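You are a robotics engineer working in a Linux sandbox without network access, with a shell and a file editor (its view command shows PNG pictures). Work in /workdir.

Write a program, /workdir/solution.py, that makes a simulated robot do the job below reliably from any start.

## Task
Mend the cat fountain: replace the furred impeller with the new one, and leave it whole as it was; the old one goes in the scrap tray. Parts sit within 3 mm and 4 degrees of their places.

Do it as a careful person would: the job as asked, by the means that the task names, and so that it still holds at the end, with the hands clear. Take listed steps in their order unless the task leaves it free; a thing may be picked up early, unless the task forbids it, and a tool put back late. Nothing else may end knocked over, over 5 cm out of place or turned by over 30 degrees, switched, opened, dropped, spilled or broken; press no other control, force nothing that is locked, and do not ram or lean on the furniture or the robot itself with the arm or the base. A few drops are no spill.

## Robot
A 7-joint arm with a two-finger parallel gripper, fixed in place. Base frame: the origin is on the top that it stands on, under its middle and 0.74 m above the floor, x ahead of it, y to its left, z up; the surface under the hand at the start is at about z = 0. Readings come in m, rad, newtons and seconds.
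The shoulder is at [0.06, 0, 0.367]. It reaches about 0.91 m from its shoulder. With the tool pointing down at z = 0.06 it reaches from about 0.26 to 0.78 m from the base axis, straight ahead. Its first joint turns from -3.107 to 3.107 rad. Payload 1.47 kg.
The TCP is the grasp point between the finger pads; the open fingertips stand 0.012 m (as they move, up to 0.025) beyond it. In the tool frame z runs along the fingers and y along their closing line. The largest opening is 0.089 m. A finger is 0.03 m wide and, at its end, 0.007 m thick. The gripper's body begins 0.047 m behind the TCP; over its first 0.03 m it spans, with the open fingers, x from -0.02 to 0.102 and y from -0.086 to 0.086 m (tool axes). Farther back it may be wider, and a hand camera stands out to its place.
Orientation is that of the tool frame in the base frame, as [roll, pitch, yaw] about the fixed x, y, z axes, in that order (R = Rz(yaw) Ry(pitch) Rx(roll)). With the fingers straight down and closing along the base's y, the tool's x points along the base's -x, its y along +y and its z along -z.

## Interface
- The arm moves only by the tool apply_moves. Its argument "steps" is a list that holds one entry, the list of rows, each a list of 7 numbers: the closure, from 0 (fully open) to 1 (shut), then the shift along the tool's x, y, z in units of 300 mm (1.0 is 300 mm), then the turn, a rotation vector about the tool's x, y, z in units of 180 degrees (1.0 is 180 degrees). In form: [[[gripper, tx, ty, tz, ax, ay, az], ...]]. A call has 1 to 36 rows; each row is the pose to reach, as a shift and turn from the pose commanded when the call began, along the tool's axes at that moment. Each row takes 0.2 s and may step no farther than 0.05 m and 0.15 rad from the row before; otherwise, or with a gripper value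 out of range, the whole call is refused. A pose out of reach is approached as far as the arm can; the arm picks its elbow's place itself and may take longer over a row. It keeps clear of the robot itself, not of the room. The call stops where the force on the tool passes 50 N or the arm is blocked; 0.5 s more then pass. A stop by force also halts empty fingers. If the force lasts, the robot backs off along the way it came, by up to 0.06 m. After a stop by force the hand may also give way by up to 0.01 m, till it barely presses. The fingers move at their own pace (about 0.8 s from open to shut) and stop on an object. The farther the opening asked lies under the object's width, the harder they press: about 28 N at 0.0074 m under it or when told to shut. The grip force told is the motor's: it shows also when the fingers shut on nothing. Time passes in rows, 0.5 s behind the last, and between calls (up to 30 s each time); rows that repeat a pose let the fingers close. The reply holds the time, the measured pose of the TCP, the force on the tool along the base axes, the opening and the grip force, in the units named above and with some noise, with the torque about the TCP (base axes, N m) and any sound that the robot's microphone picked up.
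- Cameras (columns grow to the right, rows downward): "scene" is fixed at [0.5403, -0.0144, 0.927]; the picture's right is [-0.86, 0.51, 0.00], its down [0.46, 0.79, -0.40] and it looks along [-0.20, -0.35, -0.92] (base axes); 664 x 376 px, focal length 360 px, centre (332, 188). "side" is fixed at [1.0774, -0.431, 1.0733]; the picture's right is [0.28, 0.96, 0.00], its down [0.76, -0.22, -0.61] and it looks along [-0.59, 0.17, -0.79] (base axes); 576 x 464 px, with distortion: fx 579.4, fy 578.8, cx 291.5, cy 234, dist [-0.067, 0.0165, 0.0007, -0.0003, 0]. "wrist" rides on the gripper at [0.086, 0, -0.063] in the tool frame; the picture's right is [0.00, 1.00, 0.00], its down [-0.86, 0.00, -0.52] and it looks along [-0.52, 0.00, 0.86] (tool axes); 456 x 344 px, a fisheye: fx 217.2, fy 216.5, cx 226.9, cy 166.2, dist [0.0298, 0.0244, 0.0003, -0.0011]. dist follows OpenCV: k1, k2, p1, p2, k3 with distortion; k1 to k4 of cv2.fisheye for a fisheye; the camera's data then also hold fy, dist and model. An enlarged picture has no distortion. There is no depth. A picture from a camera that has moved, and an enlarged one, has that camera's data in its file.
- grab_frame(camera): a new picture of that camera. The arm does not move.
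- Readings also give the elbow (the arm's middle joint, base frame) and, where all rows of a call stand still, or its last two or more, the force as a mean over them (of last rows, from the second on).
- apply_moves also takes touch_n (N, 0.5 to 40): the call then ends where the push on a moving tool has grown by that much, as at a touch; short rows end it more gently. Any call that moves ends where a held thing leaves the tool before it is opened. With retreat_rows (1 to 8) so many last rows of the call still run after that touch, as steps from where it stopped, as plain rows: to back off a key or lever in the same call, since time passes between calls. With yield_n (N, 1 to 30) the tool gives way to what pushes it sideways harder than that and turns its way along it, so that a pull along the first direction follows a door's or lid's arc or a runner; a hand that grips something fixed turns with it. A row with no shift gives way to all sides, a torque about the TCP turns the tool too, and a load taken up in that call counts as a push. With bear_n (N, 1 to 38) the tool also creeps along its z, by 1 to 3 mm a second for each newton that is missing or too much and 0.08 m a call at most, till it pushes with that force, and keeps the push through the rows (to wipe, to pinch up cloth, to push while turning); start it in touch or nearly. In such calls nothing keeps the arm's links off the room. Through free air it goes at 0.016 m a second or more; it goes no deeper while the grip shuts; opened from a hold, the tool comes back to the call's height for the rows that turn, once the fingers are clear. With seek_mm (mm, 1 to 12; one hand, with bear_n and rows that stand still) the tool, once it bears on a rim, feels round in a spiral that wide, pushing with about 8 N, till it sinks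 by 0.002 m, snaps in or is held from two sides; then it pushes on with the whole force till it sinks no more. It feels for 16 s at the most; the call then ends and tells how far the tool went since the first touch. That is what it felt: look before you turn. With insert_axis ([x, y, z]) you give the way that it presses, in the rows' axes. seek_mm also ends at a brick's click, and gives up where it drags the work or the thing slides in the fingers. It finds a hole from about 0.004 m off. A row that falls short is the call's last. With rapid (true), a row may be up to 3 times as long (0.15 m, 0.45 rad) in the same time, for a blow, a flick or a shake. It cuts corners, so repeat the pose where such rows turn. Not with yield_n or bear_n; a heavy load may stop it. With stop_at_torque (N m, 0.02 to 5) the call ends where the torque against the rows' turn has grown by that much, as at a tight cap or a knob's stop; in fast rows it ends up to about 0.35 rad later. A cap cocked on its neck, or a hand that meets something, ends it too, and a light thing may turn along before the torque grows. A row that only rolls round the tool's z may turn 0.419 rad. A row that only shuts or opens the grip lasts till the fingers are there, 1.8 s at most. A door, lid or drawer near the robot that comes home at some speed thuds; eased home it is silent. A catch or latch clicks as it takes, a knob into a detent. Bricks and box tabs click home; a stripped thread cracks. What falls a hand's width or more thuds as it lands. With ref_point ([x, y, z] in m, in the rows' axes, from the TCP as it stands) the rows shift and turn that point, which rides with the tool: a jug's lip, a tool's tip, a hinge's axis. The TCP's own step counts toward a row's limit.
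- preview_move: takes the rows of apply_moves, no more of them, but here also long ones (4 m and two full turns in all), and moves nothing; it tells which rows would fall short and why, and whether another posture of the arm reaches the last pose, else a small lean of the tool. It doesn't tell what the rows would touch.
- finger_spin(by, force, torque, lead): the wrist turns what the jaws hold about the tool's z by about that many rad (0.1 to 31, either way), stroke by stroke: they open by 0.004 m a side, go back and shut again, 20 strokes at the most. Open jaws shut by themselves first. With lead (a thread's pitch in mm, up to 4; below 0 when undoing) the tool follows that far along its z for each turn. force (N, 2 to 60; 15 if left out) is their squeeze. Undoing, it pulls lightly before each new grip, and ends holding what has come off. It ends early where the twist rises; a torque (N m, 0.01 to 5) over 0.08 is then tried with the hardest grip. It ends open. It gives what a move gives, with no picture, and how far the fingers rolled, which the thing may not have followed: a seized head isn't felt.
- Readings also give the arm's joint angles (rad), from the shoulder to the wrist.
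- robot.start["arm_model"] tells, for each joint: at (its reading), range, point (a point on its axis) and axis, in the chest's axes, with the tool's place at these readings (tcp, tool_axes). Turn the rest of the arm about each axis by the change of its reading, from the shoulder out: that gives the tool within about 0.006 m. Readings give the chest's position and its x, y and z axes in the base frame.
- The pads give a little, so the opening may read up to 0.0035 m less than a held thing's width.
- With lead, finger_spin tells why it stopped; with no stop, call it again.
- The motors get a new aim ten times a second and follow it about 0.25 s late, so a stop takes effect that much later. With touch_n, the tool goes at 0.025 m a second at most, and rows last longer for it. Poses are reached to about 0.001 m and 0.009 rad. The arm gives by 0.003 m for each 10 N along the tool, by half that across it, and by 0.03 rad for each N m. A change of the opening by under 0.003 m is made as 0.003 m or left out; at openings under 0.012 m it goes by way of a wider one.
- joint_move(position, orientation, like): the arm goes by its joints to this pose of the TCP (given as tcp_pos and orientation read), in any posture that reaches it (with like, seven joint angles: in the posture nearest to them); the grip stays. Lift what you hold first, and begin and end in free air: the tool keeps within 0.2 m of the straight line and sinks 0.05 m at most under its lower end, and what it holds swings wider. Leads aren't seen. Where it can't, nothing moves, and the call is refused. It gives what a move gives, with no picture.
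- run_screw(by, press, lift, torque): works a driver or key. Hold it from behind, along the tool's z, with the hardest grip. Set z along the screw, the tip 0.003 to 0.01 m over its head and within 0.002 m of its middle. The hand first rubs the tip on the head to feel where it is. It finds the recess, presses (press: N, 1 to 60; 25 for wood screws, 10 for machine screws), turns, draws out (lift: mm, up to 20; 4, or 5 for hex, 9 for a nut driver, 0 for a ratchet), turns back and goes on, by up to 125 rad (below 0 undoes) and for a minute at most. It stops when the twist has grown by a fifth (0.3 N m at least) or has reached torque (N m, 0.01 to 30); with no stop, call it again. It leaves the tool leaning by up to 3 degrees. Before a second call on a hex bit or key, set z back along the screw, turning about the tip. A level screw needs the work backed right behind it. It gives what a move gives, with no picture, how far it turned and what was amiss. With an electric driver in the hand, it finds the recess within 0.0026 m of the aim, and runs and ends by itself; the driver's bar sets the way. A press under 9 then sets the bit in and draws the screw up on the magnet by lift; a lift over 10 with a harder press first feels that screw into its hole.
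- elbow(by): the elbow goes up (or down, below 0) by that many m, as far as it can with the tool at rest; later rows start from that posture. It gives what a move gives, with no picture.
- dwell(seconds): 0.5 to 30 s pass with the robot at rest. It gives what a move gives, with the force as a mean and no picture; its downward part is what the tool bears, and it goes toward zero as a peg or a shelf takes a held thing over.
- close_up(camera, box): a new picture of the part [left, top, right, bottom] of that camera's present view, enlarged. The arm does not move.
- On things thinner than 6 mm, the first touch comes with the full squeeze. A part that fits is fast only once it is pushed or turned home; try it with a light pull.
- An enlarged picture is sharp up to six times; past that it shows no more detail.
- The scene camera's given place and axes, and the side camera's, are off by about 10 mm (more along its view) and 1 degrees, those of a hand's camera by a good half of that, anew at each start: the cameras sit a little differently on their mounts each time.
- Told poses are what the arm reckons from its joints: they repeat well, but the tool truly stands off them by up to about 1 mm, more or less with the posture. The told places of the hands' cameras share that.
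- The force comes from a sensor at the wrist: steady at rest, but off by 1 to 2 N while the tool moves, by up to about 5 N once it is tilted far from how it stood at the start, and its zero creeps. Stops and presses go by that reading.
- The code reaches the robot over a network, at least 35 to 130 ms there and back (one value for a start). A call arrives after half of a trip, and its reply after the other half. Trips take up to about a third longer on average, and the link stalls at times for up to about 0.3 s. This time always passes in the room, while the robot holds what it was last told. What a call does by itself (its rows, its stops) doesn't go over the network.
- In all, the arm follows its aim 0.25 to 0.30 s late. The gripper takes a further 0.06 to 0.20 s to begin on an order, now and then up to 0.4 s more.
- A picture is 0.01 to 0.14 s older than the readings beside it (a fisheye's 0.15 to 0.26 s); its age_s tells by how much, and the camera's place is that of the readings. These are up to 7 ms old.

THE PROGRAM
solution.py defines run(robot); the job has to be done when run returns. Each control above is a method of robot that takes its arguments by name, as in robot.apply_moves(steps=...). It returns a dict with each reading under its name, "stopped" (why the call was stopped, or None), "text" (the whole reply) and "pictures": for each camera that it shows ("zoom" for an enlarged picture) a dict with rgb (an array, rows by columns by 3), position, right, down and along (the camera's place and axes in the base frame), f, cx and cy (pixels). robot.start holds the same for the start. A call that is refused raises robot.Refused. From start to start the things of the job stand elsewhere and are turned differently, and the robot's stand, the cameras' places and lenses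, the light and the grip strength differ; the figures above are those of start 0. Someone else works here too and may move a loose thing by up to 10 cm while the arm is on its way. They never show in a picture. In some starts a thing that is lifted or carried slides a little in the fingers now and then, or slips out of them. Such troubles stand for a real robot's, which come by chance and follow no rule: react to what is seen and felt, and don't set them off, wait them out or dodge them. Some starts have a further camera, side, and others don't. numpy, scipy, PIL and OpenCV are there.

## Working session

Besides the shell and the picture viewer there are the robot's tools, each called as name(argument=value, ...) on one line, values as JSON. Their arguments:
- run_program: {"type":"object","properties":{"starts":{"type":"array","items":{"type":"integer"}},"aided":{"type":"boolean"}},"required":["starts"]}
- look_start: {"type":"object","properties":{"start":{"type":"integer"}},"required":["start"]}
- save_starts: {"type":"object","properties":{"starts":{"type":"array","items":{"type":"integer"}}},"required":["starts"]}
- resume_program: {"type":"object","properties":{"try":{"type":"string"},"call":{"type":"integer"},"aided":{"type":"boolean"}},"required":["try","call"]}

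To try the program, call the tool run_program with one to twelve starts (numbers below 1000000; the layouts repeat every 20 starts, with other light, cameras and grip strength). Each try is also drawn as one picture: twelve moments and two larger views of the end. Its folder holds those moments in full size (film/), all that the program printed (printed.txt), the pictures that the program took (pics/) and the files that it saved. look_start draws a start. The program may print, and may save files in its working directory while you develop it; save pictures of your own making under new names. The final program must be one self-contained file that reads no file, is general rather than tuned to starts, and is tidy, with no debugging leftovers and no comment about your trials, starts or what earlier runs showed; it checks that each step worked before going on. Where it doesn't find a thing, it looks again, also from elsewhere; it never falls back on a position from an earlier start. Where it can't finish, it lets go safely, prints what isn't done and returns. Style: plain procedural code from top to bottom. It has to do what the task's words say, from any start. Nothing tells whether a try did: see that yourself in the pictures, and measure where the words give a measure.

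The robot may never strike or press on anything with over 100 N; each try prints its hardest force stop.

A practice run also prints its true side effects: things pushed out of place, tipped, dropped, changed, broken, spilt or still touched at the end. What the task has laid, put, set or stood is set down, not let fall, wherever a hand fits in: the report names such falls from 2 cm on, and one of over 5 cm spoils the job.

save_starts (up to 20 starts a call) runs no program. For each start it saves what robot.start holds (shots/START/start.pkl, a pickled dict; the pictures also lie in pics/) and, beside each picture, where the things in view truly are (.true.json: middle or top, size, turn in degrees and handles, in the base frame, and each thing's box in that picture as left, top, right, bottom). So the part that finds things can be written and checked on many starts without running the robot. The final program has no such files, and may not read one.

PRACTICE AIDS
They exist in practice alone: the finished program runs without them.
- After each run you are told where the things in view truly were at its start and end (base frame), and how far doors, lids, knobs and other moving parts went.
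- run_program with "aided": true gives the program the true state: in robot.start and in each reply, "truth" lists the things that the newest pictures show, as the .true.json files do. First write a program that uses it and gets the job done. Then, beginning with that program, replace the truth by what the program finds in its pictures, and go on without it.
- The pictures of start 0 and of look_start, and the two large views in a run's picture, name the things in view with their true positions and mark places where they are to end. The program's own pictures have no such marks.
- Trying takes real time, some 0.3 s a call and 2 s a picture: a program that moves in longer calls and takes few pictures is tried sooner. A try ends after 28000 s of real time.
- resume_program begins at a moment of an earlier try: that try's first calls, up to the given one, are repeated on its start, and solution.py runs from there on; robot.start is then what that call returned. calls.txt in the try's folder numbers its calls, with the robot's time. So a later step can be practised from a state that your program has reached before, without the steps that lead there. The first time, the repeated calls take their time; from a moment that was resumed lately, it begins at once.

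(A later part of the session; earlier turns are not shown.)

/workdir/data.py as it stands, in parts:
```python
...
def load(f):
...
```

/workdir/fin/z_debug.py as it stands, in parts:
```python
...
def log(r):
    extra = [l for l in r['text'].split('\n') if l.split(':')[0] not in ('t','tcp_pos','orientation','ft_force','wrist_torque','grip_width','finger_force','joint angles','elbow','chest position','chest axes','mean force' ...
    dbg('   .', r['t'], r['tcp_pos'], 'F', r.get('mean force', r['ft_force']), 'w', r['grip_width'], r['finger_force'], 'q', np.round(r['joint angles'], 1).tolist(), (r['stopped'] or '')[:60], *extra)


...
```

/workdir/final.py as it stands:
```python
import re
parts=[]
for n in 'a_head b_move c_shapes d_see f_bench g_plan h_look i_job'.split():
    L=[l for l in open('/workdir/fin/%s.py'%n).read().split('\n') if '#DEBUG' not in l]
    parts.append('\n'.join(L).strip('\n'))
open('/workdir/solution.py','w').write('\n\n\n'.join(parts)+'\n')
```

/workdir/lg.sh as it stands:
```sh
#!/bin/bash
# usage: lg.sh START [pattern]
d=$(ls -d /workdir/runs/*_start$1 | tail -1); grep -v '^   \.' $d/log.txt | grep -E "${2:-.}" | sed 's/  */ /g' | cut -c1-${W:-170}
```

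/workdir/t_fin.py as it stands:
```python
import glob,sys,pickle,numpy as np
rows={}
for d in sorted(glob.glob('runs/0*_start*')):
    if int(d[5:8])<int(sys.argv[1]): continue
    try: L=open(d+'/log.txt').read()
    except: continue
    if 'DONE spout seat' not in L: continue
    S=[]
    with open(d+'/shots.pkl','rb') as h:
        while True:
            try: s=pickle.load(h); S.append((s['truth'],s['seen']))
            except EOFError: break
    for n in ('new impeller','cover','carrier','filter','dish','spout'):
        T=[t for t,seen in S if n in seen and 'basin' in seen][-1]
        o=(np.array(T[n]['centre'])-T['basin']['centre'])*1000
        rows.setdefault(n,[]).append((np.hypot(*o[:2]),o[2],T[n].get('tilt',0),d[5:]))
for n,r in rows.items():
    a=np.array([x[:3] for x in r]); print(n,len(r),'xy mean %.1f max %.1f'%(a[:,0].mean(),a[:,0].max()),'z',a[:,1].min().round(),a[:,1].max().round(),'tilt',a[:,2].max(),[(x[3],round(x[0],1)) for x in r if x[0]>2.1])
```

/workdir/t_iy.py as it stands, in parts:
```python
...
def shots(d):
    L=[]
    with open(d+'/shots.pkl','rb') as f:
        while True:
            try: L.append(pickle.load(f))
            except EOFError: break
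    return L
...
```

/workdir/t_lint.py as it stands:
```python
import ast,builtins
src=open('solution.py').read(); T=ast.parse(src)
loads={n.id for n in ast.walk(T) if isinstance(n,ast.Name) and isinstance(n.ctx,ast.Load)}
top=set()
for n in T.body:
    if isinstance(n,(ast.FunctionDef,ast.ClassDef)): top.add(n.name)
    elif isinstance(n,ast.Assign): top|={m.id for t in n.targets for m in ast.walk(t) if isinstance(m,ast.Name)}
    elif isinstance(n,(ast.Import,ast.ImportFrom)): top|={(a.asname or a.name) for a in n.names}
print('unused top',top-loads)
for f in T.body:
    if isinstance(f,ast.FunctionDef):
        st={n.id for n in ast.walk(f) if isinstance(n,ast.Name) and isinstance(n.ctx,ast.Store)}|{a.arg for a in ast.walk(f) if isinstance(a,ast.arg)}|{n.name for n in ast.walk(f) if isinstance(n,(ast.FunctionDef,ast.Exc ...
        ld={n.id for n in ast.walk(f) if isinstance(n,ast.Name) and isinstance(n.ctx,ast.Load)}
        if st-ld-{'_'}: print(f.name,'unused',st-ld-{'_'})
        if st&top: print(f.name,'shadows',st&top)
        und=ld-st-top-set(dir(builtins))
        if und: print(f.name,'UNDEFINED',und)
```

run_program(starts=[360,363,366,370,374,379], aided=true)

```text
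start 360: the program ran to its end; ended at 476 s after 332 calls; force stops 0; side effects: none; picture: runs/041_start360/film.png
truly, at the start (base frame, m): fountain basin middle [0.496, -0.318, 0.036], turned 74.0 degrees; new impeller middle [0.636, -0.213, 0.014], turned 44.0 degrees; drinking dish middle [0.496, -0.318, 0.079], turned 74.0 degrees; flower spout middle [0.496, -0.318, 0.108], turned 74.0 degrees; scrap tray inside top [0.226, -0.113, 0.004], turned -45.0 degrees; cat fountain leaflet middle [0.297, -0.47, 0.133], turned 132.0 degrees; cedar ring middle [0.057, -0.226, 0.008], turned -136.0 degrees
truly, at the end (base frame, m): fountain basin middle [0.495, -0.32, 0.036], turned 74.0 degrees; new impeller middle [0.495, -0.32, 0.028], turned 72.0 degrees; drinking dish middle [0.495, -0.319, 0.079], turned 74.0 degrees; flower spout middle [0.496, -0.32, 0.108], turned 73.0 degrees; furred impeller middle [0.243, -0.13, 0.018], turned 74.0 degrees; scrap tray inside top [0.226, -0.113, 0.004], turned -45.0 degrees; cat fountain leaflet middle [0.297, -0.47, 0.133], turned 132.0 degrees
t 476 {'PUSH': 1, 'search': 2}

start 363: the program ran to its end; ended at 527 s after 370 calls; force stops 0; side effects: none; picture: runs/041_start363/film.png
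truly, at the start (base frame, m): fountain basin middle [0.485, -0.378, 0.036], turned -172.0 degrees; new impeller middle [0.58, -0.578, 0.014], turned -168.0 degrees; drinking dish middle [0.485, -0.378, 0.079], turned -172.0 degrees; flower spout middle [0.485, -0.378, 0.108], turned -172.0 degrees; scrap tray inside top [0.191, -0.148, 0.004], turned -45.0 degrees; cat fountain leaflet middle [0.206, -0.455, 0.133], turned 137.0 degrees; jade cutting middle [0.375, -0.078, 0.094], turned -27.0 degrees; scrap tray middle [0.191, -0.148, 0.011], turned 135.0 degrees; cedar ring middle [0.021, -0.262, 0.008], turned -136.0 degrees
truly, at the end (base frame, m): fountain basin middle [0.485, -0.38, 0.036], turned -173.0 degrees; new impeller middle [0.485, -0.38, 0.028], turned -115.0 degrees; drinking dish middle [0.485, -0.381, 0.079], turned -173.0 degrees; flower spout middle [0.485, -0.381, 0.108], turned -173.0 degrees; furred impeller middle [0.19, -0.148, 0.018], turned -164.0 degrees; scrap tray inside top [0.191, -0.148, 0.004], turned -45.0 degrees; cat fountain leaflet middle [0.206, -0.455, 0.133], turned 137.0 degrees
t 526 {'PUSH': 19, 'PECK': 3, 'search': 2}

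start 366: the program ran to its end; ended at 531 s after 372 calls; force stops 0; side effects: none; picture: runs/041_start366/film.png
truly, at the start (base frame, m): fountain basin middle [0.443, -0.317, 0.036], turned 147.0 degrees; new impeller middle [0.613, -0.142, 0.014], turned 110.0 degrees; drinking dish middle [0.443, -0.317, 0.079], turned 147.0 degrees; flower spout middle [0.443, -0.317, 0.108], turned 147.0 degrees; scrap tray inside top [0.191, -0.078, 0.004], turned -45.0 degrees; jade cutting middle [0.375, -0.007, 0.094], turned -27.0 degrees; cat fountain leaflet middle [0.267, -0.481, 0.133], turned 133.0 degrees; scrap tray middle [0.191, -0.078, 0.011], turned 135.0 degrees
truly, at the end (base frame, m): fountain basin middle [0.444, -0.316, 0.036], turned 148.0 degrees; new impeller middle [0.444, -0.316, 0.028], turned 147.0 degrees; drinking dish middle [0.444, -0.315, 0.079], turned 147.0 degrees; flower spout middle [0.444, -0.316, 0.108], turned 148.0 degrees; furred impeller middle [0.198, -0.084, 0.018], turned 135.0 degrees; scrap tray inside top [0.191, -0.078, 0.004], turned -45.0 degrees; cat fountain leaflet middle [0.267, -0.481, 0.133], turned 133.0 degrees
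t 531 {'PUSH': 19, 'PECK': 2, 'search': 2}

start 370: the program ran to its end; ended at 662 s after 377 calls; force stops 0; side effects: none; picture: runs/041_start370/film.png
truly, at the start (base frame, m): fountain basin middle [0.588, -0.251, 0.036], turned 114.0 degrees; new impeller middle [0.691, -0.357, 0.014], turned -129.0 degrees; drinking dish middle [0.588, -0.251, 0.079], turned 114.0 degrees; flower spout middle [0.588, -0.251, 0.108], turned 114.0 degrees; scrap tray inside top [0.297, -0.113, 0.004], turned -45.0 degrees; jade cutting middle [0.481, -0.043, 0.094], turned -27.0 degrees; scrap tray middle [0.297, -0.113, 0.011], turned 135.0 degrees
truly, at the end (base frame, m): fountain basin middle [0.587, -0.255, 0.036], turned 114.0 degrees; new impeller middle [0.587, -0.256, 0.028], turned -66.0 degrees; drinking dish middle [0.586, -0.256, 0.079], turned 114.0 degrees; flower spout middle [0.587, -0.256, 0.108], turned 114.0 degrees; furred impeller middle [0.296, -0.115, 0.018], turned 165.0 degrees; scrap tray inside top [0.297, -0.113, 0.004], turned -45.0 degrees; cat fountain leaflet middle [0.439, -0.454, 0.133], turned 132.0 degrees; jade cutting middle [0.481, -0.043, 0.094], turned -27.0 degrees
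t 662 {'AGAIN': 1, 'PUSH': 10, 'left the tool': 1, 'search': 3}

start 374: the program ran to its end; ended at 577 s after 347 calls; force stops 0; side effects: none; picture: runs/041_start374/film.png
truly, at the start (base frame, m): fountain basin middle [0.343, 0.352, 0.036], turned 111.0 degrees; new impeller middle [0.156, 0.472, 0.014], turned -159.0 degrees; drinking dish middle [0.343, 0.352, 0.079], turned 111.0 degrees; flower spout middle [0.343, 0.352, 0.108], turned 111.0 degrees; scrap tray inside top [0.18, 0.66, 0.004], turned -90.0 degrees; cat fountain leaflet middle [-0.003, 0.442, 0.133], turned 93.0 degrees; cedar ring middle [-0.02, 0.7, 0.008], turned 179.0 degrees
truly, at the end (base frame, m): fountain basin middle [0.342, 0.352, 0.036], turned 111.0 degrees; new impeller middle [0.343, 0.352, 0.028], turned -130.0 degrees; drinking dish middle [0.341, 0.352, 0.079], turned 111.0 degrees; flower spout middle [0.342, 0.352, 0.108], turned 110.0 degrees; furred impeller middle [0.18, 0.66, 0.018], turned 60.0 degrees; scrap tray inside top [0.18, 0.66, 0.004], turned -90.0 degrees; jade cutting middle [0.36, 0.58, 0.094], turned -72.0 degrees
t 578 {'PUSH': 1, 'search': 2}

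start 379: the program ran to its end; ended at 549 s after 346 calls; force stops 0; side effects: none; picture: runs/041_start379/film.png
truly, at the start (base frame, m): fountain basin middle [0.448, 0.097, 0.036], turned -1.0 degrees; new impeller middle [0.227, -0.084, 0.014], turned -108.0 degrees; drinking dish middle [0.448, 0.097, 0.079], turned -1.0 degrees; flower spout middle [0.448, 0.097, 0.108], turned -1.0 degrees; scrap tray inside top [0.76, 0.12, 0.004], turned 180.0 degrees; cat fountain leaflet middle [0.48, 0.398, 0.133], turned 7.0 degrees
truly, at the end (base frame, m): fountain basin middle [0.449, 0.097, 0.036], turned -1.0 degrees; new impeller middle [0.449, 0.097, 0.028], turned -63.0 degrees; drinking dish middle [0.448, 0.098, 0.079], turned -1.0 degrees; flower spout middle [0.449, 0.097, 0.108], turned 0.0 degrees; furred impeller middle [0.761, 0.119, 0.018], turned -30.0 degrees; scrap tray inside top [0.76, 0.12, 0.004], turned 180.0 degrees; cat fountain leaflet middle [0.48, 0.398, 0.133], turned 7.0 degrees
t 549 {'PUSH': 14, 'search': 2}
```

```bash
cd /workdir && python t_fin.py 41; for s in 360 363 366 370 374 379; do echo == $s; W=130 ./lg.sh $s 'OFFSET|ASKEW (carrier|filter|dish)|AGAIN'; done; python t_ris.py 41
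```

```text
new impeller 6 xy mean 0.3 max 1.0 z -8.0 -8.0 tilt 0.0 []
cover 6 xy mean 0.0 max 0.0 z 28.0 28.0 tilt 0.0 []
carrier 6 xy mean 0.7 max 1.0 z 29.0 29.0 tilt 0.0 []
filter 6 xy mean 0.7 max 2.0 z 28.0 28.0 tilt 0.0 []
dish 6 xy mean 1.1 max 1.4 z 43.0 43.0 tilt 0.0 []
spout 6 xy mean 0.5 max 1.0 z 72.0 72.0 tilt 0.0 []
== 360
[359.5 #51] OFFSET carrier [-0.8 2.4]
[372.6 #52] ASKEW carrier -0.0 deg 1.1 mm
[389.3 #55] OFFSET filter [-0.8 2.4]
[398.8 #56] ASKEW filter -0.0 deg 2.0 mm
[438.3 #63] OFFSET dish [-0.8 2.4]
[447.3 #64] ASKEW dish 0.3 deg 0.7 mm
== 363
[403.5 #55] OFFSET carrier [-1.6 -1.9]
[429.1 #56] ASKEW carrier -1.6 deg 1.0 mm
[446.9 #59] OFFSET filter [-1.6 -1.9]
[456.7 #60] ASKEW filter -0.1 deg 1.8 mm
[474.2 #63] OFFSET dish [-1.6 -1.9]
[496.8 #64] ASKEW dish -0.6 deg 1.0 mm
== 366
[380.2 #51] OFFSET carrier [1.2 2.2]
[406.3 #52] ASKEW carrier 0.3 deg 1.0 mm
[425.0 #55] OFFSET filter [1.2 2.2]
[437.4 #56] ASKEW filter 0.0 deg 2.2 mm
[477.9 #63] OFFSET dish [1.2 2.2]
[501.2 #64] ASKEW dish -0.1 deg 0.7 mm
== 370
[172.1 #25] AGAIN filter bench filter
[470.9 #57] OFFSET carrier [-1.1 -2.3]
[499.3 #58] ASKEW carrier -0.6 deg 1.2 mm
[535.6 #61] OFFSET filter [-1.1 -2.3]
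[547.9 #62] ASKEW filter -0.4 deg 2.5 mm
[611.4 #69] OFFSET dish [-1.1 -2.3]
[628.3 #70] ASKEW dish 0.0 deg 1.7 mm
== 374
[420.4 #51] OFFSET carrier [-2.5 -0.2]
[432.7 #52] ASKEW carrier 0.2 deg 0.9 mm
[455.3 #55] OFFSET filter [-2.5 -0.2]
[468.9 #56] ASKEW filter -0.3 deg 2.0 mm
[511.5 #63] OFFSET dish [-2.5 -0.2]
[528.3 #64] ASKEW dish 0.3 deg 0.7 mm
== 379
[394.7 #50] OFFSET carrier [-0.6 2.4]
[420.1 #51] ASKEW carrier 0.2 deg 0.9 mm
[436.6 #54] OFFSET filter [-0.6 2.4]
[447.9 #55] ASKEW filter 0.2 deg 1.9 mm
[502.0 #62] OFFSET dish [-0.6 2.4]
[518.3 #63] ASKEW dish 0.1 deg 1.0 mm
('dish', False) 18 18 err rms [0.46 0.33] max 1.1 slope 0.69
('filter', False) 22 22 err rms [0.49 0.42] max 1.4 slope 0.95
('carrier', False) 12 12 err rms [0.22 0.19] max 0.7 slope 0.95
('carrier', True) 6 6 err rms [0.21 0.14] max 0.5 slope 0.98
('filter', True) 11 11 err rms [0.52 0.47] max 1.8 slope 0.99
    meas 2.0 true 2.2 [  1.1   -1.7    1.    -2.     0.75  41.   360.  ]
    meas 1.8 true 2.0 [  1.5    1.     0.     2.     0.64  41.   363.  ]
    meas 2.2 true 2.8 [ -1.6   -1.5   -2.    -2.     0.75  41.   366.  ]
    meas 2.5 true 2.2 [  0.7    2.4    1.     2.     0.74  41.   370.  ]
    meas 2.0 true 2.2 [  1.9    0.6    2.     1.     0.75  41.   374.  ]
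    meas 1.9 true 2.0 [  0.    -1.9    0.    -2.     0.76  41.   379.  ]
('dish', True) 6 6 err rms [0.43 0.26] max 0.6 slope 1.01
    meas 1.7 true 1.4 [  1.4    0.9    1.     1.     0.91  41.   370.  ]
```

```bash
cd /workdir && cp -r fin fin_bak8 && python final.py && python t_lint.py; python -c "import solution"; md5sum solution.py; diff solution_v3.py.txt solution.py; grep -n -i "debug\|truth\|note(\|open(" solution.py; awk 'length>120' solution.py | wc -l
```

```text
unused top {'run'}
ec8c6e372ead827de4de1f18f501637e  solution.py
1268c1268
<         if support > 0.45 and apart(riser[0], seat_of('riser')) < 0.0018:
---
>         if support > 0.45:
1501,1503c1501,1504
<     """Whether the pattern of a seated part is turned otherwise than the fountain had it at first."""
<     fold = PARTS[name]['fold']
<     return name in seated and fold and abs(wrap(heading(where[name][1]) - world['yaw'][name], 2 * np.pi / fold)) > 0.05
---
>     """Whether a seated part is off the pump's axis, or its pattern turned otherwise than the fountain had it."""
>     (foot, R), fold = where[name], PARTS[name]['fold']
>     turn = wrap(heading(R) - world['yaw'][name], 2 * np.pi / fold) if fold else 0.0
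>     return abs(turn) > 0.05 or apart(foot, where['pump'][0]) > 0.0018
0
```

run_program(starts=[6000,6001,6002,6003,6004,6005,6006,6007,6008,6009], aided=false)

```text
start 6000: the program ran to its end; ended at 509 s after 336 calls; force stops 0; side effects: none; picture: runs/042_start6000/film.png
truly, at the start (base frame, m): fountain basin middle [0.496, -0.318, 0.036], turned 74.0 degrees; new impeller middle [0.636, -0.213, 0.014], turned 44.0 degrees; drinking dish middle [0.496, -0.318, 0.079], turned 74.0 degrees; flower spout middle [0.496, -0.318, 0.108], turned 74.0 degrees; scrap tray inside top [0.226, -0.113, 0.004], turned -45.0 degrees; jade cutting middle [0.41, -0.043, 0.094], turned -27.0 degrees; scrap tray middle [0.226, -0.113, 0.011], turned 135.0 degrees
truly, at the end (base frame, m): fountain basin middle [0.495, -0.318, 0.036], turned 74.0 degrees; new impeller middle [0.495, -0.318, 0.028], turned 72.0 degrees; drinking dish middle [0.495, -0.318, 0.079], turned 74.0 degrees; flower spout middle [0.495, -0.318, 0.108], turned 74.0 degrees; furred impeller middle [0.242, -0.128, 0.018], turned 74.0 degrees; scrap tray inside top [0.226, -0.113, 0.004], turned -45.0 degrees; cat fountain leaflet middle [0.297, -0.47, 0.133], turned 132.0 degrees

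start 6001: the program ran to its end; ended at 436 s after 313 calls; force stops 0; side effects: none; picture: runs/042_start6001/film.png
truly, at the start (base frame, m): fountain basin middle [0.462, -0.353, 0.036], turned 130.0 degrees; new impeller middle [0.581, -0.535, 0.014], turned 120.0 degrees; drinking dish middle [0.462, -0.353, 0.079], turned 130.0 degrees; flower spout middle [0.462, -0.353, 0.108], turned 130.0 degrees; scrap tray inside top [0.191, -0.219, 0.004], turned -45.0 degrees; jade cutting middle [0.375, -0.149, 0.094], turned -27.0 degrees; scrap tray middle [0.191, -0.219, 0.011], turned 135.0 degrees; cat fountain leaflet middle [0.187, -0.553, 0.133], turned 133.0 degrees; cedar ring middle [0.021, -0.332, 0.008], turned -136.0 degrees
truly, at the end (base frame, m): fountain basin middle [0.46, -0.356, 0.036], turned 130.0 degrees; new impeller middle [0.46, -0.356, 0.028], turned -170.0 degrees; drinking dish middle [0.46, -0.356, 0.079], turned 130.0 degrees; flower spout middle [0.46, -0.356, 0.108], turned 130.0 degrees; furred impeller middle [0.193, -0.218, 0.018], turned 44.0 degrees; scrap tray inside top [0.191, -0.219, 0.004], turned -45.0 degrees; jade cutting middle [0.375, -0.149, 0.094], turned -27.0 degrees

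start 6002: the program ran to its end; ended at 436 s after 304 calls; force stops 0; side effects: none; picture: runs/042_start6002/film.png
truly, at the start (base frame, m): fountain basin middle [0.173, -0.491, 0.036], turned 59.0 degrees; new impeller middle [0.205, -0.655, 0.014], turned -109.0 degrees; drinking dish middle [0.173, -0.491, 0.079], turned 59.0 degrees; flower spout middle [0.173, -0.491, 0.108], turned 59.0 degrees; scrap tray inside top [0.08, -0.19, 0.004], turned -90.0 degrees; cat fountain leaflet middle [-0.121, -0.576, 0.133], turned 96.0 degrees
truly, at the end (base frame, m): fountain basin middle [0.172, -0.492, 0.036], turned 59.0 degrees; new impeller middle [0.172, -0.493, 0.028], turned -61.0 degrees; drinking dish middle [0.172, -0.493, 0.079], turned 60.0 degrees; flower spout middle [0.172, -0.493, 0.108], turned 60.0 degrees; furred impeller middle [0.079, -0.189, 0.018], turned 29.0 degrees; scrap tray inside top [0.08, -0.19, 0.004], turned -90.0 degrees; jade cutting middle [0.26, -0.27, 0.094], turned -72.0 degrees; cat fountain leaflet middle [-0.121, -0.576, 0.133], turned 96.0 degrees

start 6003: the program ran to its end; ended at 447 s after 318 calls; force stops 0; side effects: none; picture: runs/042_start6003/film.png
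truly, at the start (base frame, m): fountain basin middle [0.485, -0.378, 0.036], turned -172.0 degrees; new impeller middle [0.58, -0.578, 0.014], turned -168.0 degrees; drinking dish middle [0.485, -0.378, 0.079], turned -172.0 degrees; flower spout middle [0.485, -0.378, 0.108], turned -172.0 degrees; scrap tray inside top [0.191, -0.148, 0.004], turned -45.0 degrees; jade cutting middle [0.375, -0.078, 0.094], turned -27.0 degrees; scrap tray middle [0.191, -0.148, 0.011], turned 135.0 degrees
truly, at the end (base frame, m): fountain basin middle [0.483, -0.381, 0.036], turned -173.0 degrees; new impeller middle [0.484, -0.381, 0.028], turned -114.0 degrees; drinking dish middle [0.484, -0.381, 0.079], turned -173.0 degrees; flower spout middle [0.484, -0.381, 0.108], turned -172.0 degrees; furred impeller middle [0.206, -0.165, 0.018], turned -167.0 degrees; scrap tray inside top [0.191, -0.148, 0.004], turned -45.0 degrees; cat fountain leaflet middle [0.206, -0.455, 0.133], turned 137.0 degrees

start 6004: the program ran to its end; ended at 629 s after 376 calls; force stops 0; side effects: none; picture: runs/042_start6004/film.png
truly, at the start (base frame, m): fountain basin middle [0.428, 0.099, 0.036], turned 13.0 degrees; new impeller middle [0.307, -0.094, 0.014], turned -26.0 degrees; drinking dish middle [0.428, 0.099, 0.079], turned 13.0 degrees; flower spout middle [0.428, 0.099, 0.108], turned 13.0 degrees; scrap tray inside top [0.76, 0.12, 0.004], turned 180.0 degrees; cat fountain leaflet middle [0.448, 0.36, 0.133], turned -9.0 degrees
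truly, at the end (base frame, m): fountain basin middle [0.429, 0.099, 0.036], turned 13.0 degrees; new impeller middle [0.429, 0.098, 0.028], turned 14.0 degrees; drinking dish middle [0.428, 0.098, 0.079], turned 13.0 degrees; flower spout middle [0.429, 0.099, 0.108], turned 13.0 degrees; furred impeller middle [0.761, 0.118, 0.018], turned -148.0 degrees; scrap tray inside top [0.76, 0.12, 0.004], turned 180.0 degrees; cat fountain leaflet middle [0.448, 0.36, 0.133], turned -9.0 degrees

start 6005: the program ran to its end; ended at 496 s after 362 calls; force stops 0; side effects: none; picture: runs/042_start6005/film.png
truly, at the start (base frame, m): fountain basin middle [0.175, -0.526, 0.036], turned 40.0 degrees; new impeller middle [0.258, -0.734, 0.014], turned 120.0 degrees; drinking dish middle [0.175, -0.526, 0.079], turned 40.0 degrees; flower spout middle [0.175, -0.526, 0.108], turned 40.0 degrees; scrap tray inside top [0.08, -0.19, 0.004], turned -90.0 degrees; cat fountain leaflet middle [-0.185, -0.498, 0.133], turned 101.0 degrees
truly, at the end (base frame, m): fountain basin middle [0.175, -0.528, 0.036], turned 41.0 degrees; new impeller middle [0.175, -0.528, 0.028], turned 173.0 degrees; drinking dish middle [0.176, -0.529, 0.079], turned 41.0 degrees; flower spout middle [0.176, -0.529, 0.108], turned 41.0 degrees; furred impeller middle [0.08, -0.189, 0.018], turned 29.0 degrees; scrap tray inside top [0.08, -0.19, 0.004], turned -90.0 degrees

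start 6006: the program ran to its end; ended at 507 s after 338 calls; force stops 0; side effects: none; picture: runs/042_start6006/film.png
truly, at the start (base frame, m): fountain basin middle [0.443, -0.317, 0.036], turned 147.0 degrees; new impeller middle [0.613, -0.142, 0.014], turned 110.0 degrees; drinking dish middle [0.443, -0.317, 0.079], turned 147.0 degrees; flower spout middle [0.443, -0.317, 0.108], turned 147.0 degrees; scrap tray inside top [0.191, -0.078, 0.004], turned -45.0 degrees; cat fountain leaflet middle [0.267, -0.481, 0.133], turned 133.0 degrees; cedar ring middle [0.021, -0.191, 0.008], turned -136.0 degrees; scrap tray middle [0.191, -0.078, 0.011], turned 135.0 degrees
truly, at the end (base frame, m): fountain basin middle [0.439, -0.319, 0.036], turned 147.0 degrees; new impeller middle [0.439, -0.319, 0.028], turned 88.0 degrees; drinking dish middle [0.439, -0.32, 0.079], turned 147.0 degrees; flower spout middle [0.439, -0.319, 0.108], turned 147.0 degrees; furred impeller middle [0.198, -0.084, 0.018], turned 134.0 degrees; scrap tray inside top [0.191, -0.078, 0.004], turned -45.0 degrees; cat fountain leaflet middle [0.267, -0.481, 0.133], turned 133.0 degrees

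start 6007: the program ran to its end; ended at 549 s after 366 calls; force stops 0; side effects: none; picture: runs/042_start6007/film.png
truly, at the start (base frame, m): fountain basin middle [0.363, 0.381, 0.036], turned -146.0 degrees; new impeller middle [0.414, 0.701, 0.014], turned -163.0 degrees; drinking dish middle [0.363, 0.381, 0.079], turned -146.0 degrees; flower spout middle [0.363, 0.381, 0.108], turned -146.0 degrees; scrap tray inside top [0.184, 0.156, 0.004], turned 45.0 degrees; jade cutting middle [0.114, 0.339, 0.094], turned 62.0 degrees; scrap tray middle [0.184, 0.156, 0.011], turned -135.0 degrees
truly, at the end (base frame, m): fountain basin middle [0.362, 0.382, 0.036], turned -146.0 degrees; new impeller middle [0.363, 0.382, 0.028], turned -146.0 degrees; drinking dish middle [0.362, 0.381, 0.079], turned -146.0 degrees; flower spout middle [0.362, 0.381, 0.108], turned -147.0 degrees; furred impeller middle [0.2, 0.17, 0.018], turned -136.0 degrees; scrap tray inside top [0.184, 0.156, 0.004], turned 45.0 degrees; jade cutting middle [0.114, 0.339, 0.094], turned 62.0 degrees

start 6008: the program ran to its end; ended at 488 s after 326 calls; force stops 0; side effects: none; picture: runs/042_start6008/film.png
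truly, at the start (base frame, m): fountain basin middle [0.121, -0.569, 0.036], turned 70.0 degrees; new impeller middle [0.333, -0.626, 0.014], turned -17.0 degrees; drinking dish middle [0.121, -0.569, 0.079], turned 70.0 degrees; flower spout middle [0.121, -0.569, 0.108], turned 70.0 degrees; scrap tray inside top [0.08, -0.19, 0.004], turned -90.0 degrees; jade cutting middle [0.26, -0.27, 0.094], turned -73.0 degrees; scrap tray middle [0.08, -0.19, 0.011], turned 90.0 degrees; cat fountain leaflet middle [-0.141, -0.5, 0.133], turned 80.0 degrees; cedar ring middle [-0.12, -0.15, 0.008], turned 179.0 degrees
truly, at the end (base frame, m): fountain basin middle [0.121, -0.568, 0.036], turned 70.0 degrees; new impeller middle [0.121, -0.568, 0.028], turned -110.0 degrees; drinking dish middle [0.121, -0.569, 0.079], turned 70.0 degrees; flower spout middle [0.121, -0.569, 0.108], turned 69.0 degrees; furred impeller middle [0.08, -0.2, 0.018], turned 89.0 degrees; scrap tray inside top [0.08, -0.19, 0.004], turned -90.0 degrees; cat fountain leaflet middle [-0.141, -0.5, 0.133], turned 80.0 degrees

start 6009: the program ran to its end; ended at 638 s after 407 calls; force stops 0; side effects: none; picture: runs/042_start6009/film.png
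truly, at the start (base frame, m): fountain basin middle [0.363, -0.611, 0.036], turned 154.0 degrees; new impeller middle [0.377, -0.339, 0.014], turned -35.0 degrees; drinking dish middle [0.363, -0.611, 0.079], turned 154.0 degrees; flower spout middle [0.363, -0.611, 0.108], turned 154.0 degrees; scrap tray inside top [0.085, -0.325, 0.004], turned -45.0 degrees; jade cutting middle [0.269, -0.255, 0.094], turned -27.0 degrees
truly, at the end (base frame, m): fountain basin middle [0.36, -0.612, 0.036], turned 154.0 degrees; new impeller middle [0.36, -0.612, 0.028], turned -148.0 degrees; drinking dish middle [0.36, -0.612, 0.079], turned 154.0 degrees; flower spout middle [0.361, -0.612, 0.108], turned 10.0 degrees; furred impeller middle [0.084, -0.324, 0.018], turned 106.0 degrees; scrap tray inside top [0.085, -0.325, 0.004], turned -45.0 degrees; jade cutting middle [0.269, -0.255, 0.094], turned -27.0 degrees; cat fountain leaflet middle [0.113, -0.711, 0.133], turned 140.0 degrees
```

```bash
cd /workdir && cat > t_drag.py <<'EOF'
import glob,sys,pickle,re,numpy as np
rows={}; tot=[]
for d in sorted(glob.glob('runs/0*_start*')):
    if int(d[5:8])<int(sys.argv[1]) or int(d[5:8]) in (38,41): continue
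    try: L=[l for l in open(d+'/log.txt').read().split('\n') if not l.startswith('   .')]
    except: continue
    S=[]
    try:
      with open(d+'/shots.pkl','rb') as h:
        while True:
            try: s=pickle.load(h); S.append((s['truth'],s['seen'],s['held']))
            except EOFError: break
    except: continue
    step={}; cur='survey'
    for l in L:
        m=re.match(r'\[[\d.]+ #(\d+)\] plan (.*?) (bench|tray|seat) cost',l)
        if m: step[int(m[1])+1]=m[2]+' '+m[3]
    prev=None; first=None; lab=[]
    for i,(T,seen,held) in enumerate(S):
        cur=step.get(i,cur)
        lab.append(cur)
        if 'basin' in seen:
            c=np.array(T['basin']['centre'][:2])*1000
            if prev is not None:
                key=lab[prev[1]] if lab[prev[1]]==cur else lab[prev[1]]+' > '+cur
                if np.any(c!=prev[0]): rows.setdefault(key,[]).append((np.hypot(*(c-prev[0])),d[5:],i))
            else: first=c
            prev=c,i
    if prev is not None: tot.append((round(np.hypot(*(prev[0]-first)),1),d[5:]))
print(len(tot),sorted(tot)[::-1][:14]); print(np.percentile([t[0] for t in tot],[50,75,90]))
for k,r in sorted(rows.items(),key=lambda kv:-sum(x[0]**2 for x in kv[1])):
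    print('%-40s n %2d sumsq %.0f'%(k,len(r),sum(x[0]**2 for x in r)),[(round(float(x[0]),1),x[1],x[2]) for x in sorted(r)[::-1][:4] if x[0]>1.5])
EOF
python t_drag.py 28
```

```text
68 [(np.float64(9.9), '029_start154'), (np.float64(9.8), '030_start187'), (np.float64(7.6), '034_start307'), (np.float64(6.0), '029_start157'), (np.float64(4.1), '030_start199'), (np.float64(4.1), '030_start184'), (np.float64(3.6), '028_start150'), (np.float64(3.2), '028_start139'), (np.float64(3.0), '030_start174'), (np.float64(3.0), '030_start151'), (np.float64(3.0), '028_start153'), (np.float64(3.0), '028_start152'), (np.float64(3.0), '028_start147'), (np.float64(2.8), '037_start330')]
[1.2  2.2  3.32]
spout seat                               n 10 sumsq 225 [(9.8, '030_start187', 68), (9.2, '029_start154', 64), (3.6, '030_start196', 64), (3.2, '028_start150', 64)]
cover seat                               n 35 sumsq 69 [(3.2, '037_start330', 52), (3.0, '030_start151', 48), (2.2, '037_start329', 52), (2.2, '028_start147', 52)]
new impeller seat                        n 20 sumsq 68 [(6.1, '029_start157', 44), (3.2, '028_start139', 43)]
cover bench                              n 42 sumsq 63 [(2.2, '029_start167', 33), (2.2, '028_start179', 34), (2.0, '030_start184', 33), (2.0, '028_start153', 34)]
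carrier seat                             n  1 sumsq 53 [(7.3, '034_start307', 52)]
dish seat                                n  2 sumsq 18 [(4.1, '030_start199', 72)]
carrier bench                            n  8 sumsq 10 []
old impeller tray                        n  7 sumsq 7 []
```

View /workdir/runs/042_start6009/film.png

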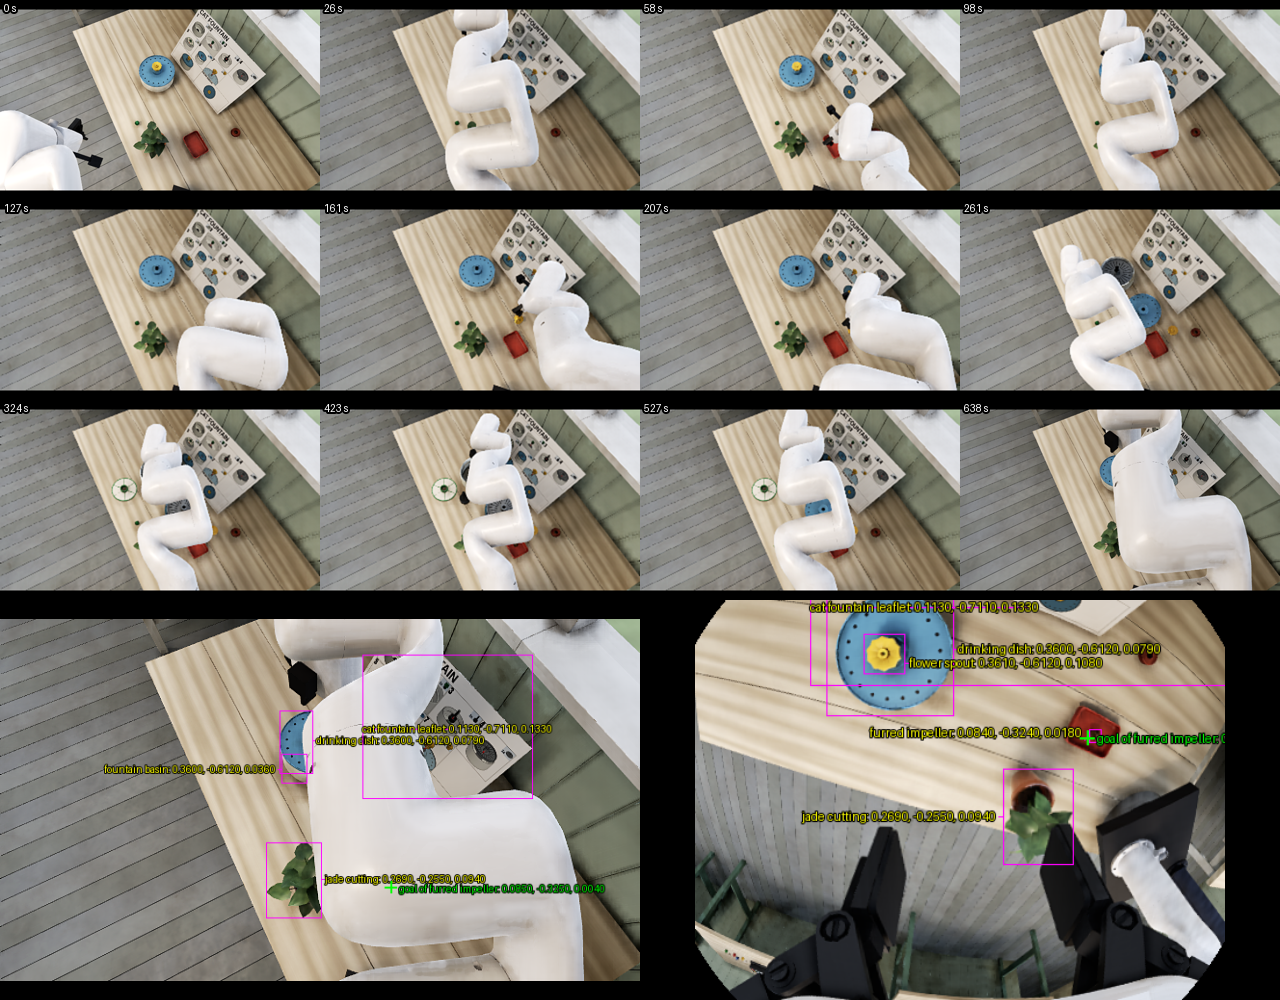

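```bash
cd /workdir && d=runs/037_start330; sed -n '/plan cover seat/,/DONE cover seat/p' $d/log.txt | sed 's/  */ /g; s/q \[[^]]*\]//' | cut -c1-190; echo; d=runs/037_start329; sed -n '/plan cover bench/,/in hand cover/p' $d/log.txt | sed 's/  */ /g; s/q \[[^]]*\]//' | cut -c1-190;  sed -n '/plan cover seat/,/DONE cover seat/p' $d/log.txt | sed 's/  */ /g; s/q \[[^]]*\]//' | cut -c1-190 | tail -22
```

```text
[393.2 #48] plan cover seat cost 0.00 lean 0.00 [ 0.587 -0.252 0.019] tilt 0.0
[393.2 #48] travel level 0.128 short 0.000
 . 394.5 [0.5858, -0.2509, 0.1248] F [0.1, -0.2, -0.1] w 0.0377 0.0  
 . 396.1 [0.4468, -0.2103, 0.1248] F [0.0, 0.0, 0.0] w 0.0377 0.1  
 . 397.3 [0.4466, -0.2108, 0.1226] F [0.06, -0.03, -0.28] w 0.0377 0.1  
[397.3 #49] confirm cover sup 0.81 moved [ 0.1 -0.1 -0. ] ERR [-0.3 -0.4 -0.5] yaw 0 tilt 0/0
 . 399.3 [0.4476, -0.2114, 0.0931] F [-0.1, -0.1, -0.1] w 0.0377 0.1  
 . 401.0 [0.4477, -0.2117, 0.0652] F [-0.1, 0.0, 0.0] w 0.0377 0.0  
 . 402.2 [0.4478, -0.2112, 0.0641] F [-0.2, -0.02, -0.12] w 0.0377 0.0  
 . 403.4 [0.4481, -0.211, 0.0649] F [-0.1, -0.05, -0.17] w 0.0377 0.1  
 . 404.7 [0.4476, -0.2119, 0.0651] F [-0.16, -0.01, -0.24] w 0.0377 0.0  
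[404.7 #50] confirm cover sup 0.83 moved [-0. 0.3 0. ] ERR [0.3 -0.5 -0.5] yaw 0 tilt 1/0
 . 406.1 [0.4476, -0.2119, 0.0651] F [-0.09, 0.03, -0.22] w 0.0159 26.6  
 . 407.5 [0.4478, -0.2119, 0.0795] F [0.0, 0.0, -0.5] w 0.0159 26.9  
[407.5 #50] travel level 0.160 short 0.000
 . 408.9 [0.4477, -0.2116, 0.1596] F [-0.1, -0.1, -0.4] w 0.0159 27.2  
 . 410.9 [0.5865, -0.2516, 0.1584] F [0.35, -0.19, -0.65] w 0.0159 26.6  
[410.9 #51] in hand cover sup 0.69 slid [0.1 0.6 0.1] [ 0.1 -0.8 -0. ] ERR [0.3 -0.2 -0.3] yaw 0 tilt 1/0
[410.9 #51] confirm pump sup 0.90 moved [0.7 0.5 0. ] ERR [0.3 0.4 0.0] yaw 0 tilt 0/0
 . 412.4 [0.5876, -0.2514, 0.1496] F [0.03, -0.18, -0.72] w 0.0159 26.8  
 . 413.6 [0.5875, -0.2514, 0.1496] F [-0.12, -0.04, -0.49] w 0.0159 26.8  
 . 414.8 [0.5875, -0.2515, 0.1494] F [-0.13, -0.05, -0.56] w 0.0159 27.5  
 . 417.8 [0.587, -0.2509, 0.089] F [0.0, 0.1, -0.5] w 0.0159 27.0  
 . 419.4 [0.5868, -0.2511, 0.0857] F [-0.8, 0.3, 0.0] w 0.0159 26.0  stopped in row 5: the force on the tool changed by as much a
[419.4 #51] SET cover seat 0.0015
 . 421.0 [0.5875, -0.2514, 0.0853] F [-2.94, 1.29, 6.91] w 0.0159 26.9  
 . 422.6 [0.5879, -0.2516, 0.0852] F [-5.5, 2.62, 13.06] w 0.0159 27.2  
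 . 424.2 [0.5888, -0.252, 0.0846] F [-7.79, 3.6, 19.07] w 0.0159 27.0  
 . 425.8 [0.5903, -0.2528, 0.0839] F [-8.94, 3.55, 23.82] w 0.0159 27.0  heard: snap
 . 427.1 [0.5899, -0.2526, 0.0839] F [-1.24, -0.41, 11.58] w 0.0159 26.8  
 . 428.3 [0.5899, -0.2526, 0.0839] F [2.44, -2.25, 5.39] w 0.0159 27.3  
 . 429.5 [0.5899, -0.2526, 0.0839] F [2.89, -1.4, 2.82] w 0.0159 27.1  
 . 430.7 [0.5898, -0.2526, 0.084] F [3.84, -1.85, 0.98] w 0.0159 27.6  
 . 431.9 [0.5899, -0.2526, 0.084] F [2.52, -1.27, 1.85] w 0.0159 26.9  
 . 433.2 [0.5899, -0.2526, 0.084] F [2.47, -1.25, 2.0] w 0.0159 27.2  
 . 434.4 [0.5898, -0.2525, 0.084] F [3.44, -1.72, 0.13] w 0.0159 27.2  
 . 435.6 [0.5898, -0.2526, 0.084] F [2.33, -1.2, 1.66] w 0.0159 26.9  
 . 436.8 [0.588, -0.2517, 0.0821] F [0.76, -0.47, 0.4] w 0.0316 0.1  
 . 437.8 [0.5878, -0.2514, 0.112] F [0.0, -0.3, -0.2] w 0.0316 0.1  
 . 439.0 [0.5878, -0.2514, 0.1281] F [-0.12, -0.01, -0.01] w 0.0316 0.0  
[439.0 #52] confirm cover sup 0.79 moved [-0.1 0.1 0. ] ERR [0.4 -0.2 -0.5] yaw 0 tilt 0/0
[439.0 #52] DONE cover seat ERR [0.5 -0.3 -0.5] yaw 0 tilt 0/0

[198.3 #31] plan cover bench cost 1.48 lean 0.00 [ 0.022 -0.431 0. ] tilt 0.0
[198.3 #31] travel level 0.152 short 0.000
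 . 200.2 [0.5238, -0.4709, 0.1518] F [0.2, 0.6, -1.1] w 0.0429 0.0  
 . 202.2 [0.3619, -0.6097, 0.1519] F [0.5, 0.3, -0.7] w 0.036 0.0  
 . 203.5 [0.3612, -0.6101, 0.1453] F [0.25, 0.35, -0.72] w 0.036 0.1  
[203.5 #32] confirm cover sup 0.75 moved [-0.4 -0.8 0. ] ERR [-1.1 -0.4 -0.5] yaw 0 tilt 0/0
 . 205.4 [0.3618, -0.6115, 0.1141] F [0.0, 0.5, -0.6] w 0.036 0.2  
 . 207.1 [0.3613, -0.6113, 0.0861] F [0.2, 0.8, -0.7] w 0.036 0.1  
 . 208.3 [0.3613, -0.6113, 0.0841] F [0.23, 0.49, -0.74] w 0.036 0.1  
 . 209.6 [0.3621, -0.6115, 0.0841] F [0.23, 0.54, -0.66] w 0.036 0.0  
[209.6 #33] confirm cover sup 0.81 moved [0. 0.2 0. ] ERR [-1.1 -0.1 -0.5] yaw 0 tilt 0/0
 . 210.8 [0.3627, -0.6112, 0.0842] F [1.03, 1.03, -0.65] w 0.0159 28.1  
 . 212.0 [0.3626, -0.6112, 0.0842] F [3.01, 0.78, -0.7] w 0.0159 27.7  
 . 213.2 [0.3611, -0.6119, 0.0859] F [1.48, 0.86, -0.67] w 0.0159 27.6  heard: pop
 . 216.5 [0.3619, -0.6112, 0.1489] F [0.5, 0.5, -1.0] w 0.0159 27.9  
[216.5 #33] travel level 0.157 short 0.000
 . 217.3 [0.3621, -0.6115, 0.1567] F [0.4, 0.6, -1.3] w 0.0159 27.4  
 . 220.2 [0.0232, -0.4306, 0.1558] F [0.8, 0.3, -0.9] w 0.0159 28.0  
 . 223.9 [0.0224, -0.4303, 0.0861] F [0.33, 0.32, -1.12] w 0.0159 27.4  
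[223.9 #34] in hand cover sup 0.98 slid [-0.1 1. -0.7] [0.1 0.4 0. ] ERR [-0.7 -0.2 0.1] yaw 0 tilt 0/0
[373.1 #51] in hand cover sup 0.77 slid [ 0.1 1.1 -0.1] [-0.1 0.2 -0. ] ERR [-0.9 0.4 0.2] yaw 0 tilt 0/0
[373.1 #51] confirm pump sup 0.64 moved [-0.6 -0.8 0. ] ERR [-1.2 -0.6 0.0] yaw 0 tilt 0/0
 . 374.7 [0.361, -0.6114, 0.1484] F [1.1, 0.45, -0.99] w 0.0159 27.9  
 . 377.7 [0.3608, -0.6107, 0.0884] F [0.9, 0.4, -1.2] w 0.0159 27.9  
 . 379.2 [0.3608, -0.6117, 0.0857] F [1.0, 0.8, -0.5] w 0.0159 28.5  stopped in row 5: the force on the tool changed by as much a
[379.2 #51] SET cover seat 0.0017
 . 380.8 [0.3612, -0.6119, 0.0854] F [-0.83, 4.45, 6.79] w 0.0159 28.2  
 . 382.4 [0.3617, -0.6127, 0.0851] F [-1.54, 6.21, 11.79] w 0.0159 28.3  
 . 384.0 [0.3618, -0.6127, 0.084] F [-3.6, 10.9, 18.51] w 0.0159 27.6  heard: snap
 . 385.2 [0.3617, -0.6124, 0.084] F [-0.88, 4.17, 11.12] w 0.0159 27.6  
 . 386.4 [0.3616, -0.6123, 0.084] F [1.68, -0.79, 4.53] w 0.0159 28.4  
 . 387.6 [0.3616, -0.6122, 0.084] F [2.34, -2.1, 2.69] w 0.0159 27.9  
 . 388.8 [0.3616, -0.6123, 0.084] F [2.8, -2.93, 1.18] w 0.0159 27.5  
 . 390.0 [0.3616, -0.6122, 0.084] F [1.97, -1.3, 1.51] w 0.0159 27.9  
 . 391.2 [0.3616, -0.6122, 0.084] F [2.21, -1.8, 1.06] w 0.0159 28.0  
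 . 392.4 [0.3616, -0.6122, 0.084] F [2.21, -1.79, 1.09] w 0.0159 27.7  
 . 393.6 [0.3616, -0.6123, 0.084] F [1.93, -1.31, 0.89] w 0.0159 28.2  
 . 394.8 [0.3613, -0.6114, 0.0829] F [1.3, -0.1, -0.26] w 0.0316 0.1  
 . 395.7 [0.3617, -0.6122, 0.1129] F [1.1, 0.4, -0.5] w 0.0316 0.0  
 . 396.9 [0.3615, -0.6111, 0.1308] F [0.97, 0.67, -0.63] w 0.0316 0.0  
[396.9 #52] confirm cover sup 0.75 moved [ 0.3 -0.8 0. ] ERR [-1.2 -0.4 -0.5] yaw 0 tilt 0/0
[396.9 #52] DONE cover seat ERR [-1.1 -0.6 -0.5] yaw 0 tilt 0/0
```

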